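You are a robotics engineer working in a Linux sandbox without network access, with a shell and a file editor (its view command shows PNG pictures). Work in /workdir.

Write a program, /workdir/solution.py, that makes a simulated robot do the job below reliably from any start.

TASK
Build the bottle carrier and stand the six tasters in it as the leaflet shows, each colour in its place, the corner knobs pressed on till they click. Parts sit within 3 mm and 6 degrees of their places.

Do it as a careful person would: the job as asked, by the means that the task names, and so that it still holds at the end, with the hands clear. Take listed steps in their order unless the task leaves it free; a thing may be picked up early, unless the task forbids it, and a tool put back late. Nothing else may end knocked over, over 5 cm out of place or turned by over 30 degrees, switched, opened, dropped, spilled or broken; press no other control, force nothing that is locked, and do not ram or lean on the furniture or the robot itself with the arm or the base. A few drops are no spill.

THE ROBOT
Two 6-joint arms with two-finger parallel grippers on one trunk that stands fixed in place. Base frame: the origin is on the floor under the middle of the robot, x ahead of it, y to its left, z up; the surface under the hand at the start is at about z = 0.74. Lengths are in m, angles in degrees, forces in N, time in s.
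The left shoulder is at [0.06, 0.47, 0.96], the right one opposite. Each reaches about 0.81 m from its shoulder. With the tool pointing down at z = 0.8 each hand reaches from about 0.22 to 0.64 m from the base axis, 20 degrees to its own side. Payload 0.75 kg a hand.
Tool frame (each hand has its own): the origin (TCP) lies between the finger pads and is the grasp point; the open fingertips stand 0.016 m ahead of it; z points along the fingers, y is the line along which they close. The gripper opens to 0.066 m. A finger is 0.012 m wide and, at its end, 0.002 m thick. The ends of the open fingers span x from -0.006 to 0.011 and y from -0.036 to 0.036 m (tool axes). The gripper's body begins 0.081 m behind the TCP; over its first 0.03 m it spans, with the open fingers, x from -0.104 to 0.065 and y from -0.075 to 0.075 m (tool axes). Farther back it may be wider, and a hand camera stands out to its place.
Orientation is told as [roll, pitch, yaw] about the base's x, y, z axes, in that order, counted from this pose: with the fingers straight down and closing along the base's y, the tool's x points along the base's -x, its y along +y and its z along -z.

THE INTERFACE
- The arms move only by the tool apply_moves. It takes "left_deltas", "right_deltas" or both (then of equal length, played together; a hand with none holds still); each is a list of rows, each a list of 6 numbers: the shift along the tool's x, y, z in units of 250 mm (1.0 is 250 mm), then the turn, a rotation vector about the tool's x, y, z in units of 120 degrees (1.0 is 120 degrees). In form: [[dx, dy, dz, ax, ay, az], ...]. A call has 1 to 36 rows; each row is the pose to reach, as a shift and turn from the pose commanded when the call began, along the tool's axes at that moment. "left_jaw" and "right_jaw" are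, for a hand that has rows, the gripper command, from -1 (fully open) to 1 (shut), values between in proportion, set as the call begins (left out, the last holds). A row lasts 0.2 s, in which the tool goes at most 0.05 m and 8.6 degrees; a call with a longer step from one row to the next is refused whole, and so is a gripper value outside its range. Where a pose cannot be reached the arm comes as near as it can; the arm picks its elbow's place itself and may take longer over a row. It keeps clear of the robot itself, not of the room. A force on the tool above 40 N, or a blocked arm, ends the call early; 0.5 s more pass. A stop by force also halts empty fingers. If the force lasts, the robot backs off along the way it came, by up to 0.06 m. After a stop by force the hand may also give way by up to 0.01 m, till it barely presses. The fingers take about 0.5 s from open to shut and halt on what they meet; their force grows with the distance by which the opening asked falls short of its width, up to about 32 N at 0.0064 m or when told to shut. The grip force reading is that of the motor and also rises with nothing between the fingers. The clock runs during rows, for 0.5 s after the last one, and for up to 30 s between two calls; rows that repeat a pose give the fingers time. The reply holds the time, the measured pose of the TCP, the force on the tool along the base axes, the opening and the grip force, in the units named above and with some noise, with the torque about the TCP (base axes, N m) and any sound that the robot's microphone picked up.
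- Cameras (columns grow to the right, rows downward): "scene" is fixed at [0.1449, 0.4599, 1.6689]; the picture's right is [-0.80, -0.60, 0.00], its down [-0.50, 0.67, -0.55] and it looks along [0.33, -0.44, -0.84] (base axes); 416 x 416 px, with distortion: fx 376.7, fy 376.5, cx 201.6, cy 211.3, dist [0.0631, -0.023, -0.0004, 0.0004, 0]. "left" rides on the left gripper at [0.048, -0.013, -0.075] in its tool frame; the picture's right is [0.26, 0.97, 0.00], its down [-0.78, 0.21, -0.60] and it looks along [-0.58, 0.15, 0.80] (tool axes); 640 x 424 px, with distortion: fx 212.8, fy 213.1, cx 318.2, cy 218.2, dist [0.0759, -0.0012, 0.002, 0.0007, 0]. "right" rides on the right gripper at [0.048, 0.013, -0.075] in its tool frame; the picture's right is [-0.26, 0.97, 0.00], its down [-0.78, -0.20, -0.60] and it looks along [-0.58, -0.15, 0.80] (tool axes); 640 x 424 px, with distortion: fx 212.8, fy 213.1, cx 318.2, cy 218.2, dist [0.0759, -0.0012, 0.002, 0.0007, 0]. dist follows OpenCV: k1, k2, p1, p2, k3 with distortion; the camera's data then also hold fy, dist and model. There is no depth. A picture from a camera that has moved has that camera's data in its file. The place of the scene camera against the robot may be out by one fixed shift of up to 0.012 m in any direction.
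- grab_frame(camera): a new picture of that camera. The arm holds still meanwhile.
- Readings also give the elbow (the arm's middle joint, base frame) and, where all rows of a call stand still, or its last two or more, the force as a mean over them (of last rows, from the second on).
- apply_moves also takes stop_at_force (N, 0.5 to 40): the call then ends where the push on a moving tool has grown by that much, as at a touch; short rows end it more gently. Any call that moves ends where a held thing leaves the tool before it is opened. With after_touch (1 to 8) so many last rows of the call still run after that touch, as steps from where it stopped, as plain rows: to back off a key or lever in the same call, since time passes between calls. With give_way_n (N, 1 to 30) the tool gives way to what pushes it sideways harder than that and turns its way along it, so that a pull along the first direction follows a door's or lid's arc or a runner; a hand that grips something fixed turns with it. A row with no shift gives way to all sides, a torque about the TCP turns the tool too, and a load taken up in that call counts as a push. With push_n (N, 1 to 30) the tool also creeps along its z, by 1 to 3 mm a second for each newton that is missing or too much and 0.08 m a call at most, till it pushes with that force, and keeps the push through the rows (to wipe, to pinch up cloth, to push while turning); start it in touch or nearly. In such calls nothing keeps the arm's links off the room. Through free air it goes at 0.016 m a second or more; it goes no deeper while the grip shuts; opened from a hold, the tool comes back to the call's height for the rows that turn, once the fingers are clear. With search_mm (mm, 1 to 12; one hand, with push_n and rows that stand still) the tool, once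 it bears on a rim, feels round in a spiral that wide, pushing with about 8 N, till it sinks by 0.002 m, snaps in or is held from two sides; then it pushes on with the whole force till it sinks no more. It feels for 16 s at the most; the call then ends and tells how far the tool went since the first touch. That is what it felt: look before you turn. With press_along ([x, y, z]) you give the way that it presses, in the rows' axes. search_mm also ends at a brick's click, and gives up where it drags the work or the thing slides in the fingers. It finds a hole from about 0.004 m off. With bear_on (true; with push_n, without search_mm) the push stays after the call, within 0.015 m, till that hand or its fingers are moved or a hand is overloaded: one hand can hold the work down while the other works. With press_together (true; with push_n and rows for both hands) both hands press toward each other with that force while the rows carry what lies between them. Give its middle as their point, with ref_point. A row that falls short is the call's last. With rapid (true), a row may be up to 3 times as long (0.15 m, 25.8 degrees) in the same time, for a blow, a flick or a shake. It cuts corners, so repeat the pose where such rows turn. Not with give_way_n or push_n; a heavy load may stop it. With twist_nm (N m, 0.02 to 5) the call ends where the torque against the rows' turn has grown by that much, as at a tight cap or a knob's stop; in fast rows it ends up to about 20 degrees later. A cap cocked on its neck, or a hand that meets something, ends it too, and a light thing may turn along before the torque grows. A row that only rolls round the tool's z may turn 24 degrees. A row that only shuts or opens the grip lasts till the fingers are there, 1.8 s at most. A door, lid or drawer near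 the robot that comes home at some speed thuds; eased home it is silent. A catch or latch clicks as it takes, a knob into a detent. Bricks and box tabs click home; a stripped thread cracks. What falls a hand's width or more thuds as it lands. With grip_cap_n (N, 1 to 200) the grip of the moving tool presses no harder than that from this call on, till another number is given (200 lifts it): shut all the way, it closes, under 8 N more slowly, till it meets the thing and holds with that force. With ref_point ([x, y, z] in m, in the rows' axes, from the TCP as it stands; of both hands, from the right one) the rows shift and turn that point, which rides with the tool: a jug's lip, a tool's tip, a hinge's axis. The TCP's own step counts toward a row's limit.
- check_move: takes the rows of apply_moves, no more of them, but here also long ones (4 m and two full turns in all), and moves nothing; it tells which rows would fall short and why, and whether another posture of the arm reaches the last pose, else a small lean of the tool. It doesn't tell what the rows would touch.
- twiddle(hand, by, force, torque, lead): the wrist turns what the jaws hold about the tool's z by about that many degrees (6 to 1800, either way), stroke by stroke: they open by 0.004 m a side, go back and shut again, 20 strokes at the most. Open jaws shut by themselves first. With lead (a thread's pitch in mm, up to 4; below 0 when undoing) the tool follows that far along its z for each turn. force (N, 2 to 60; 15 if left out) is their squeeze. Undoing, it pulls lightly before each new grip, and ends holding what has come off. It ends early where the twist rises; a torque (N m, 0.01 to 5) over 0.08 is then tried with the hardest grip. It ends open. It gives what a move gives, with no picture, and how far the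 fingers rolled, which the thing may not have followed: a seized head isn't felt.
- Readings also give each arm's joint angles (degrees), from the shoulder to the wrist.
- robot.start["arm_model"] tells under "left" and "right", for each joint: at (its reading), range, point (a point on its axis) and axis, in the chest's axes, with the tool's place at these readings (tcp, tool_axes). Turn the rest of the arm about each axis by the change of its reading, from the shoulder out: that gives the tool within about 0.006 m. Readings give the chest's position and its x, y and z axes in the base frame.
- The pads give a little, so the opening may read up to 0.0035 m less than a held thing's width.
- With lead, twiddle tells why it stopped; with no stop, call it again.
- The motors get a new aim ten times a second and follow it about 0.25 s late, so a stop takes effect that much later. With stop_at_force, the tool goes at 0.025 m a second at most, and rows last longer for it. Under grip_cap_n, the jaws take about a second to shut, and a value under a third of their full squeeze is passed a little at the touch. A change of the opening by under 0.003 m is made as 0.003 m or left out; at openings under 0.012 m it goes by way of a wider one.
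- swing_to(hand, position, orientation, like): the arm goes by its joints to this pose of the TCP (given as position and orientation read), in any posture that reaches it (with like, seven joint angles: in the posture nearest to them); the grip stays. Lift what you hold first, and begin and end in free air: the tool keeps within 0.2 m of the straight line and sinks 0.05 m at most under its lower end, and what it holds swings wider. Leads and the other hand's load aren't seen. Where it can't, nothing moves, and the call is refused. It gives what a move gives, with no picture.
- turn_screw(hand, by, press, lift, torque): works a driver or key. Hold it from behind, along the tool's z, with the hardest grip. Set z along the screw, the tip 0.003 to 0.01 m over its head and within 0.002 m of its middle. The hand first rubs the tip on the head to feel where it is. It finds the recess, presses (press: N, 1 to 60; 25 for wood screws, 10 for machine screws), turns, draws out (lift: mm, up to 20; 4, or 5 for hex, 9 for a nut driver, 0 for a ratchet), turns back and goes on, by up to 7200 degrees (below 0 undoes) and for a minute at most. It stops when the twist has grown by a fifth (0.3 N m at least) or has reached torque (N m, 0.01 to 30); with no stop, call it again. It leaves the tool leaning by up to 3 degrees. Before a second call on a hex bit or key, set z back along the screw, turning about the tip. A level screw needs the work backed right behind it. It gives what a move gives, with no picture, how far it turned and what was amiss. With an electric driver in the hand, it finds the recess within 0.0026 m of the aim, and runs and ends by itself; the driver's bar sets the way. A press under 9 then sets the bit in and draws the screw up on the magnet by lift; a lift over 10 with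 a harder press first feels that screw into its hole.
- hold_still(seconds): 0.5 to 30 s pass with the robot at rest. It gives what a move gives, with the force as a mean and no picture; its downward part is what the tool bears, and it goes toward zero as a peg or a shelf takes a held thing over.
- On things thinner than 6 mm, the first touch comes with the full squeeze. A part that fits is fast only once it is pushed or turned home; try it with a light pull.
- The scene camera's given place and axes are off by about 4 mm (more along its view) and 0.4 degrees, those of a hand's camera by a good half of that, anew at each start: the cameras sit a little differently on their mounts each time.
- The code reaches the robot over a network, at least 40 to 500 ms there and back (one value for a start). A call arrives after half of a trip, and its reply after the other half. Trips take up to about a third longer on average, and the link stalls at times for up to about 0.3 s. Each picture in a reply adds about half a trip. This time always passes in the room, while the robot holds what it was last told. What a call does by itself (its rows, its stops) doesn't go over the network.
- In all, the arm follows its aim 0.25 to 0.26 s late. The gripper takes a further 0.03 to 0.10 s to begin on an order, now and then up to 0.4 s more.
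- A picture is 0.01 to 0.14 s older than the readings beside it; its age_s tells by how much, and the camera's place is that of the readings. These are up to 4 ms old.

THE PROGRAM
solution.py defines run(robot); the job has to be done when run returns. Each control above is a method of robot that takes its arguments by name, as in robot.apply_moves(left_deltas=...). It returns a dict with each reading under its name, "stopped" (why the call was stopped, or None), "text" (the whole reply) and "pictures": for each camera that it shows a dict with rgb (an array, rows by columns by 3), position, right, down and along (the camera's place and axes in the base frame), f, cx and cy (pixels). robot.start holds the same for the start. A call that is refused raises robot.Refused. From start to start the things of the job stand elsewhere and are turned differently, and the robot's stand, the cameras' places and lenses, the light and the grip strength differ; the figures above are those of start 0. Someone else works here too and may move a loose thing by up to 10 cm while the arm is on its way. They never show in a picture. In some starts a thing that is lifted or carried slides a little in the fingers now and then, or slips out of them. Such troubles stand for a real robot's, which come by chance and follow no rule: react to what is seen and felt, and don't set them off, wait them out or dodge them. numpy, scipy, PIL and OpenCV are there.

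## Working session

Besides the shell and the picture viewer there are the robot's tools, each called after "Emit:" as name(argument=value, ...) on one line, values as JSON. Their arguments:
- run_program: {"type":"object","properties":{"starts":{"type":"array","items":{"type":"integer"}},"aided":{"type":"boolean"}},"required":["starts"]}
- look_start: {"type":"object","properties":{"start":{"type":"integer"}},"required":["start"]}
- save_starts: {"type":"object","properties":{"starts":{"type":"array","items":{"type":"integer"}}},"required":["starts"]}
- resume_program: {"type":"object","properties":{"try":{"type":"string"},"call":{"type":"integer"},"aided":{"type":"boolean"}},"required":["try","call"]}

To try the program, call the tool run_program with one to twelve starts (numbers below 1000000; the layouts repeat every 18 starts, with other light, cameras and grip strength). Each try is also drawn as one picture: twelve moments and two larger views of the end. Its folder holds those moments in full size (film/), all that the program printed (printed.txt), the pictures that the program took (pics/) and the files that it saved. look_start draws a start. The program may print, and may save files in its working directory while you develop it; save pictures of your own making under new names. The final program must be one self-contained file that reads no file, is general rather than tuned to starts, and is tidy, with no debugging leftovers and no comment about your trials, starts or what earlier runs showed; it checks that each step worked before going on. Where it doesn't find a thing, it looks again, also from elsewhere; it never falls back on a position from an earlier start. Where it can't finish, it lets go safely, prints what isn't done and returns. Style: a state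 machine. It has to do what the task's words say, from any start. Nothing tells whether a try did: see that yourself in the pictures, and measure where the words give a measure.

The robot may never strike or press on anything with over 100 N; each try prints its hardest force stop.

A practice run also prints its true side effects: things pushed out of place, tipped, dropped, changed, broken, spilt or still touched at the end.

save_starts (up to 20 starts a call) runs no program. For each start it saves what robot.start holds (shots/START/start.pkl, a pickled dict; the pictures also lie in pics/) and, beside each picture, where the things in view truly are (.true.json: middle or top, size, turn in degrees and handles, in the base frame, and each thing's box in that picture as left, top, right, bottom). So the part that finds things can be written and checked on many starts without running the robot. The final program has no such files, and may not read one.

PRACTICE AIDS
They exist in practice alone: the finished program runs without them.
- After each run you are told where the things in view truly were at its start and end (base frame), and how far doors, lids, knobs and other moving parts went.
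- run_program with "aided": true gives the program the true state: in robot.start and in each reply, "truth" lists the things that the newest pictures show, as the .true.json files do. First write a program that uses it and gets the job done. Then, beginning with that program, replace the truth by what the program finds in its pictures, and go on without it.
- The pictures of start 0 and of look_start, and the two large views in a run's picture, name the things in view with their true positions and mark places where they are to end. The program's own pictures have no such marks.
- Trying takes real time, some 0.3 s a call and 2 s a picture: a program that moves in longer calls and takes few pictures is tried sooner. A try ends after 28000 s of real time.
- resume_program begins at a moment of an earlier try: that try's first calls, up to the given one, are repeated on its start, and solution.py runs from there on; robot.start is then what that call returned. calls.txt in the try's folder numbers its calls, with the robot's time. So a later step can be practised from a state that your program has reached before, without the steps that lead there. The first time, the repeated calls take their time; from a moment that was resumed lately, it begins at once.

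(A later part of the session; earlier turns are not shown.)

```bash
cd /workdir; wc -l dev/src/*.py
```

```text
  101 dev/src/10_geometry.py
  214 dev/src/20_shapes.py
  214 dev/src/30_vision.py
  250 dev/src/40_arm.py
   70 dev/src/50_calibration.py
  219 dev/src/60_finding.py
  301 dev/src/70_planning.py
  456 dev/src/80_job.py
 1825 total
```

```bash
cd /workdir; cat dev/said.sh; dev/said.sh 030_start0 | head -100
```

```text
#!/bin/sh
# said.sh [run-glob]
cd /workdir; cat $(ls -d runs/${1:-*}* | tail -1)/said.txt | tr -s ' ' | sed 's/\[ /[/g; s/ \]/]/g; s/-0\. /0 /g; s/\. / /g; s/\.\]/]/g' | cut -c1-140
[0 start pic0]
[2 survey pic0]
[37 calibrate pic17]
[64 take_stock pic29]
[64 choose pic29]
[64 place_base pic29]
[100 place_base pic42]
[100 choose pic42]
[100 pick end board l pic42]
 find_again pic42 0.99 71 [-0.9 -0.1 -1 -0.4 0.4 -0.3]
 find_again pic43 0.93 181 [0 0.3 0.1 0.6 0 -0.1]
[108 bring end board l pic44]
[109 inspect end board l pic44]
 pic44 n110 [22.8 1.6 83.1 0 -0.2 -0.1] B0.93 [-0.1 -0.5 -0.1] H0.95 F -1.8 T dz1 t0
[110 aim end board l pic45]
 pic45 n114 [2.3 -0.4 68 -0.1 -0.8 -0.1] B0.94 [-0.2 -0.3 0] H0.76 F -2.0 T dz1 t1
[114 dip end board l pic46]
 pic46 n116 [-0.3 0 51.6 0.2 0.8 -0.4] B0.93 [-0.1 -0.4 0.3] H0.90 F -0.9 T dz1 t1
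 pic47 n118 [0.3 -0.3 37 -0.1 0 0.1] B0.93 [0 0.2 -0] H0.89 F -0.7 T dz1 t0
[118 lower end board l pic48]
 pic48 n120 [0.9 -0.4 -0.1 0 -0.2 0.1] B0.83 [0 0 -0.2] H0.66 F 0.1 T dz1 t0
[121 check end board l pic49]
 find_again pic50 0.99 165 [-0.3 0 -0.5 0.3 0.3 -0.1]
[127 choose end board l pic51]
[127 pick end board l pic51]
 find_again pic51 0.92 89 [0.4 -0.2 -0.2 -0.2 -0.1 -0.1]
 find_again pic52 0.89 196 [0 -0.1 -0.5 -0.2 -0.1 0.1]
[135 bring end board l pic53]
[136 inspect end board l pic53]
 pic53 n137 [22.5 -0.8 77.6 0.2 0.4 0] B0.88 [-0.4 -0.1 -0.1] H0.96 F -0.6 T dz1 t0
[137 aim end board l pic54]
 pic54 n139 [1 -0.5 63.6 0.1 -0.5 0] B0.88 [-0.1 -0.5 -0] H0.79 F -3.2 T dz1 t0
[139 dip end board l pic55]
 pic55 n141 [-0.8 0 51.6 0.5 0.2 0.1] B0.84 [-0.1 -0.4 -0.1] H0.92 F -0.7 T dz0 t0
 pic56 n143 [0 -0.6 40 0.1 0 0.3] B0.83 [0.1 -0.5 -0.4] H0.87 F -1.3 T dz1 t1
[143 lower end board l pic57]
 pic57 n145 [-0.4 -0.2 -0.8 -0.2 0.2 -0.2] B0.85 [0.3 0.1 0.2] H0.53 F -0.9 T dz1 t0
[146 check end board l pic58]
 find_again pic59 0.97 168 [0.2 0 -1 0.7 0.3 -0.3]
[152 choose end board l pic60]
[152 pick slat l pic60]
 find_again pic60 0.88 164 [1.1 0.5 0.8 -0.4 -0.2 -0]
 find_again pic61 0.84 279 [-0.7 0 -0.3 0.2 0 -0]
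[163 bring slat l pic62]
[164 inspect slat l pic62]
 pic62 n167 [22.1 -0.7 78.6 -0.5 1.4 -0] B0.94 [-0.3 0 -0.1] H0.96 F -2.2 T dz-0 t2
[167 aim slat l pic63]
 pic63 n174 [-0.1 1.7 67.8 0.7 -0.2 0] B0.90 [0.5 0 -0] H0.96 F -1.4 T dz-0 t1
 pic64 n177 [1 1.8 67 1 -0.3 -0.1] B0.90 [-0.3 0.1 -0] H0.98 F -0.8 T dz-1 t1
[177 dip slat l pic65]
 pic65 n179 [-0.8 -1.6 50.7 -0.8 0.2 0.2] B0.82 [-0.5 -1 -0.2] H0.89 F -1.3 T dz-1 t1
 pic66 n181 [0.2 0 36.6 0 0.2 -0.2] B0.86 [-0.1 -0.4 0.1] H0.70 F -1.8 T dz-0 t1
[181 lower slat l pic67]
 pic67 n184 [0.1 0.7 0.4 0.2 0.1 0.1] B0.84 [0.2 0.4 -0.2] H0.59 F 3.7 T dz0 t0
[185 check slat l pic68]
 find_again pic69 0.98 336 [-0.3 -1.7 2.3 1.2 0.5 0.4]
[191 choose slat l pic70]
[191 pick slat l pic70]
 find_again pic70 0.93 165 [0.7 2.7 0.4 -0.5 -0.2 0.2]
 find_again pic71 0.91 281 [-0.8 -0.1 -0.2 0 -0.2 -0]
[202 bring slat l pic72]
[203 inspect slat l pic72]
 pic72 n204 [21.8 -1.8 79.9 -1 2.1 -0] B0.89 [-0.6 0.4 -0] H0.97 [0.7 -1.1 1.9] F -0.8 T dz-0 t3
[204 aim slat l pic73]
 pic73 n208 [1.2 2.9 70.1 1 -0.6 -0.2] B0.90 [0 0.2 0.1] H0.93 F -2.7 T dz-0 t2
[208 dip slat l pic74]
 pic74 n210 [-0.4 -0.7 49.4 -0.9 0 -0] B0.89 [-0.4 -0.9 -0.2] H0.95 F -0.2 T dz-0 t1
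 pic75 n212 [-1.4 -0.2 35.6 -0.2 0.8 0] B0.89 [0.2 0 -0] H0.87 F -1.2 T dz1 t1
[212 lower slat l pic76]
 pic76 n215 [-0.9 -0.3 1 0.3 0.4 -0.4] B0.79 [0.4 0.3 0.3] H0.58 F 10.2 T dz1 t0
[216 check slat l pic77]
 find_again pic78 0.89 335 [-0.3 -0.7 1.4 0.7 0 -0]
[222 choose slat l pic79]
[222 pick slat l pic79]
 find_again pic79 0.82 161 [0.1 3 0.3 -0.3 -0.2 -0.2]
 find_again pic80 0.80 281 [0 0.2 -0.5 0.1 0.1 0]
TROUBLE pick the fingers missed the slat
[230 recover slat l pic81]
[236 survey slat l pic81]
[272 take_stock slat l pic98]
[277 choose slat l pic100]
[277 pick slat l pic100]
 find_again pic100 0.77 88 [0.1 -0.8 0.6 0.3 -0.2 -0.3]
 find_again pic101 0.77 232 [-0.1 0.2 -0.4 -0.6 0.1 0.3]
TROUBLE pick the fingers missed the slat
[284 recover slat l pic102]
[290 survey slat l pic102]
[325 take_stock slat l pic119]
[330 choose slat l pic121]
[330 pick slat l pic121]
 find_again pic121 0.80 90 [0.1 -0.5 -0.3 0.6 0 -0.4]
 find_again pic122 0.82 236 [-0.3 0 -0.3 -0.6 0.1 0.3]
TROUBLE pick the fingers missed the slat
[337 recover slat l pic123]
[343 survey slat l pic123]
[378 take_stock slat l pic140]
[383 choose slat l pic142]
[383 pick slat l pic142]
 find_again pic142 0.81 90 [-0.2 -0.7 -0.1 -0.1 0.1 -0.3]
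 find_again pic143 0.83 235 [0.1 0.3 -0.1 0 0 0.3]
```

```bash
cd /workdir; cat dev/src/10_geometry.py dev/src/20_shapes.py
```

```text
"""Builds the bottle carrier and stands the six tasters in it.

Everything is found with the hand cameras, by fitting the edges of shape models to the pictures.
The carrier's base serves as the gauge on which each arm learns the errors of its own readings.
Poses are 4 x 4 matrices in the base frame; lengths are in m and angles in rad.
"""
from collections import namedtuple
from copy import copy
from functools import cached_property
from itertools import product

import cv2
import numpy as np
from scipy import ndimage
from scipy.optimize import least_squares
from scipy.spatial.transform import Rotation

MM = 1e-3
DEG = np.pi / 180
TABLE = 0.74
X, Y, Z = 0, 1, 2
UP = np.array([0.0, 0.0, 1.0])


class Trouble(Exception):
    """A step did not work out."""


# ---------------------------------------------------------------- poses

def frame(rotation=np.eye(3), position=(0, 0, 0)):
    rotation, position = np.asarray(rotation, float), np.asarray(position, float)
    pose = np.zeros(np.broadcast_shapes(rotation.shape[:-2], position.shape[:-1]) + (4, 4))
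    pose[..., :3, :3], pose[..., :3, 3], pose[..., 3, 3] = rotation, position, 1
    return pose


def shift(x=0, y=0, z=0):
    return frame(position=np.stack(np.broadcast_arrays(x, y, z), -1))


def turn(axis, angle):
    pose = frame(position=np.zeros(np.shape(angle) + (3,)))
    i, j = (axis + 1) % 3, (axis + 2) % 3
    pose[..., i, i] = pose[..., j, j] = np.cos(angle)
    pose[..., j, i], pose[..., i, j] = np.sin(angle), -np.sin(angle)
    return pose


def inverse(pose):
    back = np.swapaxes(pose[..., :3, :3], -1, -2)
    return frame(back, -(back @ pose[..., :3, 3:])[..., 0])


def carry(pose, points):
    """The points, given in the pose's frame, in the outer frame."""
    return points @ np.swapaxes(pose[..., :3, :3], -1, -2) + pose[..., None, :3, 3]


def motion(vector):
    """The pose for a shift and a rotation vector."""
    vector = np.array(vector, float)
    return frame(Rotation.from_rotvec(vector[..., 3:]).as_matrix(), vector[..., :3])


def gap(start, end):
    """Shift and rotation vector from one pose to another, in the axes of the first."""
    step = inverse(start) @ end
    return np.concatenate([step[..., :3, 3], Rotation.from_matrix(step[..., :3, :3]).as_rotvec()], -1)


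def unit(vector):
    return vector / np.maximum(np.linalg.norm(vector, axis=-1, keepdims=True), 1e-12)


def along(axis, position):
    """A pose at the position whose z is the given axis."""
    axis = unit(np.asarray(axis, float))
    first = unit(np.cross(np.eye(3)[np.abs(axis).argmin()], axis))
    return frame(np.column_stack([first, np.cross(axis, first), axis]), position)


def on_table(x, y, yaw=0):
    return shift(x, y, TABLE) @ turn(Z, yaw)


def heading(pose):
    return np.arctan2(pose[1, 0], pose[0, 0])


def distance(first, second):
    return np.linalg.norm(first[..., :3, 3] - second[..., :3, 3], axis=-1)


def spread(shifts, turns):
    """Six standard deviations from mm and degrees, each given as one number or three."""
    return np.r_[np.broadcast_to(shifts, 3) * MM, np.broadcast_to(turns, 3) * DEG]


DOWN = turn(Y, np.pi)


# ---------------------------------------------------------------- shapes

class Shape:
    def play(self, points):
        """How far these points of its edges may truly be from where the shape has them."""
        return np.zeros(len(points))


class Boxes(Shape):
    """A solid made of boxes, each given as (x0, x1, y0, y1, z0, z1) in mm."""

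    def __init__(self, boxes):
        self.low, self.high = np.sort(np.reshape(boxes, (-1, 3, 2)) * MM).transpose(2, 0, 1)
        self.half = self.high.max(0)
        self.radius = np.linalg.norm(np.maximum(-self.low, self.high), axis=1).max()

    @cached_property
    def edges(self):
        points, tangents = [], []
        for low, high, (a, u, v) in ((l, h, e) for l, h in zip(self.low, self.high)
                                     for e in product(range(3), (0, 1), (0, 1))):
            b, c = (a + 1) % 3, (a + 2) % 3
            count = max(1, round((high[a] - low[a]) / (2.5 * MM)))
            share = np.zeros((count, 3))
            share[:, a], share[:, b], share[:, c] = (np.arange(count) + 0.5) / count, u, v
            line = low + share * (high - low)
            probes = [0.2 * MM * (i * np.eye(3)[b] + j * np.eye(3)[c]) for i in (-1, 1) for j in (-1, 1)]
            line = line[sum(self.clearance(line + probe) < 0 for probe in probes) == 1]
            points.append(line)
            tangents.append(np.tile(np.eye(3)[a], (len(line), 1)))
        return np.vstack(points), np.vstack(tangents)

    @property
    def skin(self):
        return self.edges[0][::3]

    def outline(self, eye):
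        """Points and tangents of the edges that may show from the eye."""
        return self.edges

    def hides(self, points, eye):
        way = eye - points
        way = np.where(np.abs(way) < 1e-9, 1e-9, way)[:, None]
        first = (self.low + 0.05 * MM - points[:, None]) / way
        last = (self.high - 0.05 * MM - points[:, None]) / way
        enter, leave = np.minimum(first, last).max(2), np.maximum(first, last).min(2)
        return ((enter < leave) & (leave > 0) & (enter < 1)).any(1)

    def clearance(self, points):
        nearest = np.inf
        for low, high in zip(self.low, self.high):
            out = np.maximum(low - points, points - high)
            nearest = np.minimum(nearest, np.linalg.norm(np.maximum(out, 0), axis=-1) + np.minimum(out.max(-1), 0))
        return nearest


class Lathe(Shape):
    """A solid turned about z, given as (radius, z, whether that ring shows as a line) in mm, bottom first."""

    def __init__(self, rings):
        radii, heights, lines = np.transpose(rings)
        self.radii, self.heights, self.lines = radii * MM, heights * MM, lines > 0
        self.half = np.array([self.radii.max(), self.radii.max(), self.heights[-1]])
        self.radius = np.hypot(self.radii, self.heights).max()

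    @cached_property
    def plain(self):
        """The same solid, showing its silhouette only."""
        return Lathe(np.transpose([self.radii / MM, self.heights / MM, 0 * self.radii]))

    @cached_property
    def skin(self):
        angle, z = np.meshgrid(np.arange(12) * 30 * DEG, np.linspace(self.heights[0], self.heights[-1], 9))
        r = np.interp(z, self.heights, self.radii)
        return np.stack([r * np.cos(angle), r * np.sin(angle), z], -1).reshape(-1, 3)

    def outline(self, eye):
        """Points and tangents of the silhouette and of the rings that may show from the eye."""
        r, z = self.radii, self.heights
        dr, dz = np.diff(r), np.diff(z)
        bearing, away = np.arctan2(eye[1], eye[0]), np.hypot(eye[0], eye[1]) + 1e-9
        limit = (r[:-1] + dr * (eye[2] - z[:-1]) / dz) / away
        points, tangents = [], []
        for i in np.flatnonzero(np.abs(limit) < 1):
            count = max(1, round(np.hypot(dr[i], dz[i]) / (2 * MM)))
            for angle in bearing + np.arccos(limit[i]) * np.array([-1, 1]):
                out = np.array([np.cos(angle), np.sin(angle), 0])
                step = dr[i] * out + dz[i] * UP
                points.append(r[i] * out + z[i] * UP + np.outer((np.arange(count) + 0.5) / count, step))
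                tangents.append(np.tile(unit(step), (count, 1)))
        limit = np.r_[2 * np.sign(eye[2] - z[0]), limit, 2 * np.sign(z[-1] - eye[2])]
        for i in range(len(r)):
            angle = np.linspace(0, 2 * np.pi, round(np.pi * r[i] / MM), endpoint=False)
            if not self.lines[i]:
                facing = np.cos(angle - bearing)
                angle = angle[(facing > limit[i]) != (facing > limit[i + 1])]
            out = np.column_stack([np.cos(angle), np.sin(angle), 0 * angle])
            points.append(r[i] * out + z[i] * UP)
            tangents.append(np.cross(UP, out))
        return np.vstack(points), np.vstack(tangents)

    def hides(self, points, eye):
        way = unit(eye - points)
        middle = -(points * way).sum(1, keepdims=True)
        steps = np.maximum(middle + np.linspace(-self.radius, self.radius, 48), 0)
        return (self.clearance(points[:, None] + steps[..., None] * way[:, None]) < -0.15 * MM).any(1)

    def clearance(self, points):
        z = points[..., 2]
        side = np.hypot(points[..., 0], points[..., 1]) - np.interp(z, self.heights, self.radii)
        end = np.maximum(self.heights[0] - z, z - self.heights[-1])
        return np.hypot(np.maximum(side, 0), np.maximum(end, 0)) + np.minimum(np.maximum(side, end), 0)


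class Group(Shape):
    """Several shapes that move as one, each given with its pose; the others sit loosely in the first."""

    def __init__(self, members):
        self.members = members
        self.skin = np.vstack([carry(pose, shape.skin) for shape, pose in members])

    def outline(self, eye):
        parts = [(shape.outline(carry(inverse(pose), eye[None])[0]), pose) for shape, pose in self.members]
        return (np.vstack([carry(pose, points) for (points, _), pose in parts]),
                np.vstack([tangents @ pose[:3, :3].T for (_, tangents), pose in parts]))

    def hides(self, points, eye):
        return hidden(points, eye, self.members)

    def play(self, points):
        shape, pose = self.members[0]
        return np.where(shape.clearance(carry(inverse(pose), points)) > 0.15 * MM, 0.8 * MM, 0)


def hidden(points, eye, solids):
    """Which of the points one of the solids, each given with its pose, hides from the eye."""
    covered = np.zeros(len(points), bool)
    for shape, pose in solids:
        local, origin = carry(inverse(pose), points), carry(inverse(pose), eye[None])[0]
        passing = np.linalg.norm(np.cross(unit(local - origin), origin), axis=1) < shape.radius
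        covered[passing] |= shape.hides(local[passing], origin)
    return covered


class Wires(Shape):
    """Straight edges, each given by its two ends."""

    def __init__(self, ends):
        self.edges = (np.vstack([np.linspace(a, b, 24) for a, b in ends]),
                      np.repeat(unit(ends[:, 1] - ends[:, 0]), 24, axis=0))

    def outline(self, eye):
        return self.edges

    def hides(self, points, eye):
        return np.zeros(len(points), bool)


def mirrored(*boxes):
    """The boxes in all four quadrants."""
    return [(i * x0, i * x1, j * y0, j * y1, z0, z1)
            for x0, x1, y0, y1, z0, z1 in boxes for i in (-1, 1) for j in (-1, 1)]


def plank(length, thickness, height):
    return -length / 2, length / 2, -thickness / 2, thickness / 2, -height / 2, height / 2


# The origins of base, tray and rack lie on the table under their middles; the parts have theirs in their middle.
FLOOR, POST_TOP = 13.7 * MM, 74 * MM
BASE = Boxes([(-93, 93, -66.5, 66.5, 0, 13.5)] + mirrored(
    (76.35, 90.7, 49.8, 64.2, 13.5, 74), (70.8, 76.35, 57.9, 64.2, 13.5, 74),
    (84.4, 90.7, 44.2, 49.8, 13.5, 74), (70.8, 77, 44.2, 50.5, 13.5, 74), (68, 76.5, 2.2, 6.6, 13.5, 18)))
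POSTS = shift(*np.array(list(product((-80.7, 80.7), (-54.2, 54.2)))).T * MM)
PEG = Lathe([(4, 0, 1), (4, 10, 1)])
SLAT = Boxes([plank(151, 6, 30)])
END_BOARD = Boxes([plank(98, 6, 60)])
LONG_DIVIDER = Boxes([(-76.5, 76.5, -2, 2, -22, 0), (-76.5, -29, -2, 2, 0, 22), (-23.5, 23.5, -2, 2, 0, 22),
                      (29, 76.5, -2, 2, 0, 22)])
SHORT_DIVIDER = Boxes([(-50, 50, -2, 2, 0, 22), (-50, -2.7, -2, 2, -22, 0), (2.7, 50, -2, 2, -22, 0)])
KNOB = Lathe([(14, -8, 1), (14, 4, 0), (10.5, 8, 1)])
BOTTLE = Lathe([(20, -48, 1), (22, -45, 0), (22, -22, 1), (22, 11, 1), (21, 17, 0), (18, 25, 0), (12.5, 33.4, 0),
                (13.3, 33.5, 1), (13.3, 48, 1)])
TRAY = Boxes([(-124.5, 124.5, -119.5, 119.5, 0, 10)])
RACK = Boxes([(-95, 95, -164, 164, 0, 10)])
SHAPES = {"slat": SLAT, "long divider": LONG_DIVIDER, "short divider": SHORT_DIVIDER, "end board": END_BOARD,
          "knob": KNOB, "red bottle": BOTTLE, "yellow bottle": BOTTLE, "green bottle": BOTTLE,
          "base": BASE, "tray": TRAY, "rack": RACK}
RACKED = [(name, shift(y=36 * MM * (place - 4), z=RACK.half[Z] + SHAPES[name].half[Z])) for place, name in enumerate(
    4 * ["slat"] + ["long divider"] + 2 * ["short divider"] + 2 * ["end board"])]

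# Finger corners as (x, y beyond half the opening, z) in the tool frame; each group is convex.
FINGER = [np.array(corners) * MM for corners in (
    [(x, y, 15.5) for x in (0.8, 8.7) for y in (0.2, 2.3)]
    + [(x, y, z) for x, z in ((-26, -50), (-26, -55), (20, -42)) for y in (6, 25)],
    [(x, y, z) for x, z in ((20, -40), (26, -43), (28, -48), (27, -54), (22, -60), (-20, -55)) for y in (6, 25.5)],
    [(x, y, z) for x, z in ((22, -58), (28, -73), (28, -80), (-20, -80), (-20, -55)) for y in (7, 25)])]
FINGER_EDGES = np.array([[(9.28, 3.36, 14), (15.91, 16.6, -18)], [(-2.14, 0.21, 13.5), (-23.07, 6, -45)]]) * MM
# The middle of the pads, where a thing is held.
PAD = shift(4.3 * MM, 0, 9 * MM)


def hand_points(opening):
    """Points all over the hand, in the tool frame."""
    sections = ((15.5, 0.8, 8.7, 2.3), (8, -3, 9.5, 5), (0, -6, 10, 8), (-10, -13, 14, 13), (-20, -19, 17, 18),
                (-32, -23, 21, 23), (-44, -27, 27, 28), (-58, -31, 31, 28))
    fingers = [(x, side * (opening / 2 / MM + y), z) for z, back, front, thick in sections for side in (-1, 1)
               for x in np.linspace(back, front, 3) for y in (thick / 4, thick)]
    rail = product((-43, 0, 39), np.linspace(-82, 82, 9), (-68, -92, -115))
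    camera = product((64,), (-38, -13, 13, 38), (-68, -92, -115))
    motor = product((-125, -95, -65), (-29, 0, 29), (-92, -130, -175))
    wrist = product((-40, 0, 40), (-40, 40), (-145, -175, -205, -235))
    return np.array([*fingers, *rail, *camera, *motor, *wrist]) * MM
```

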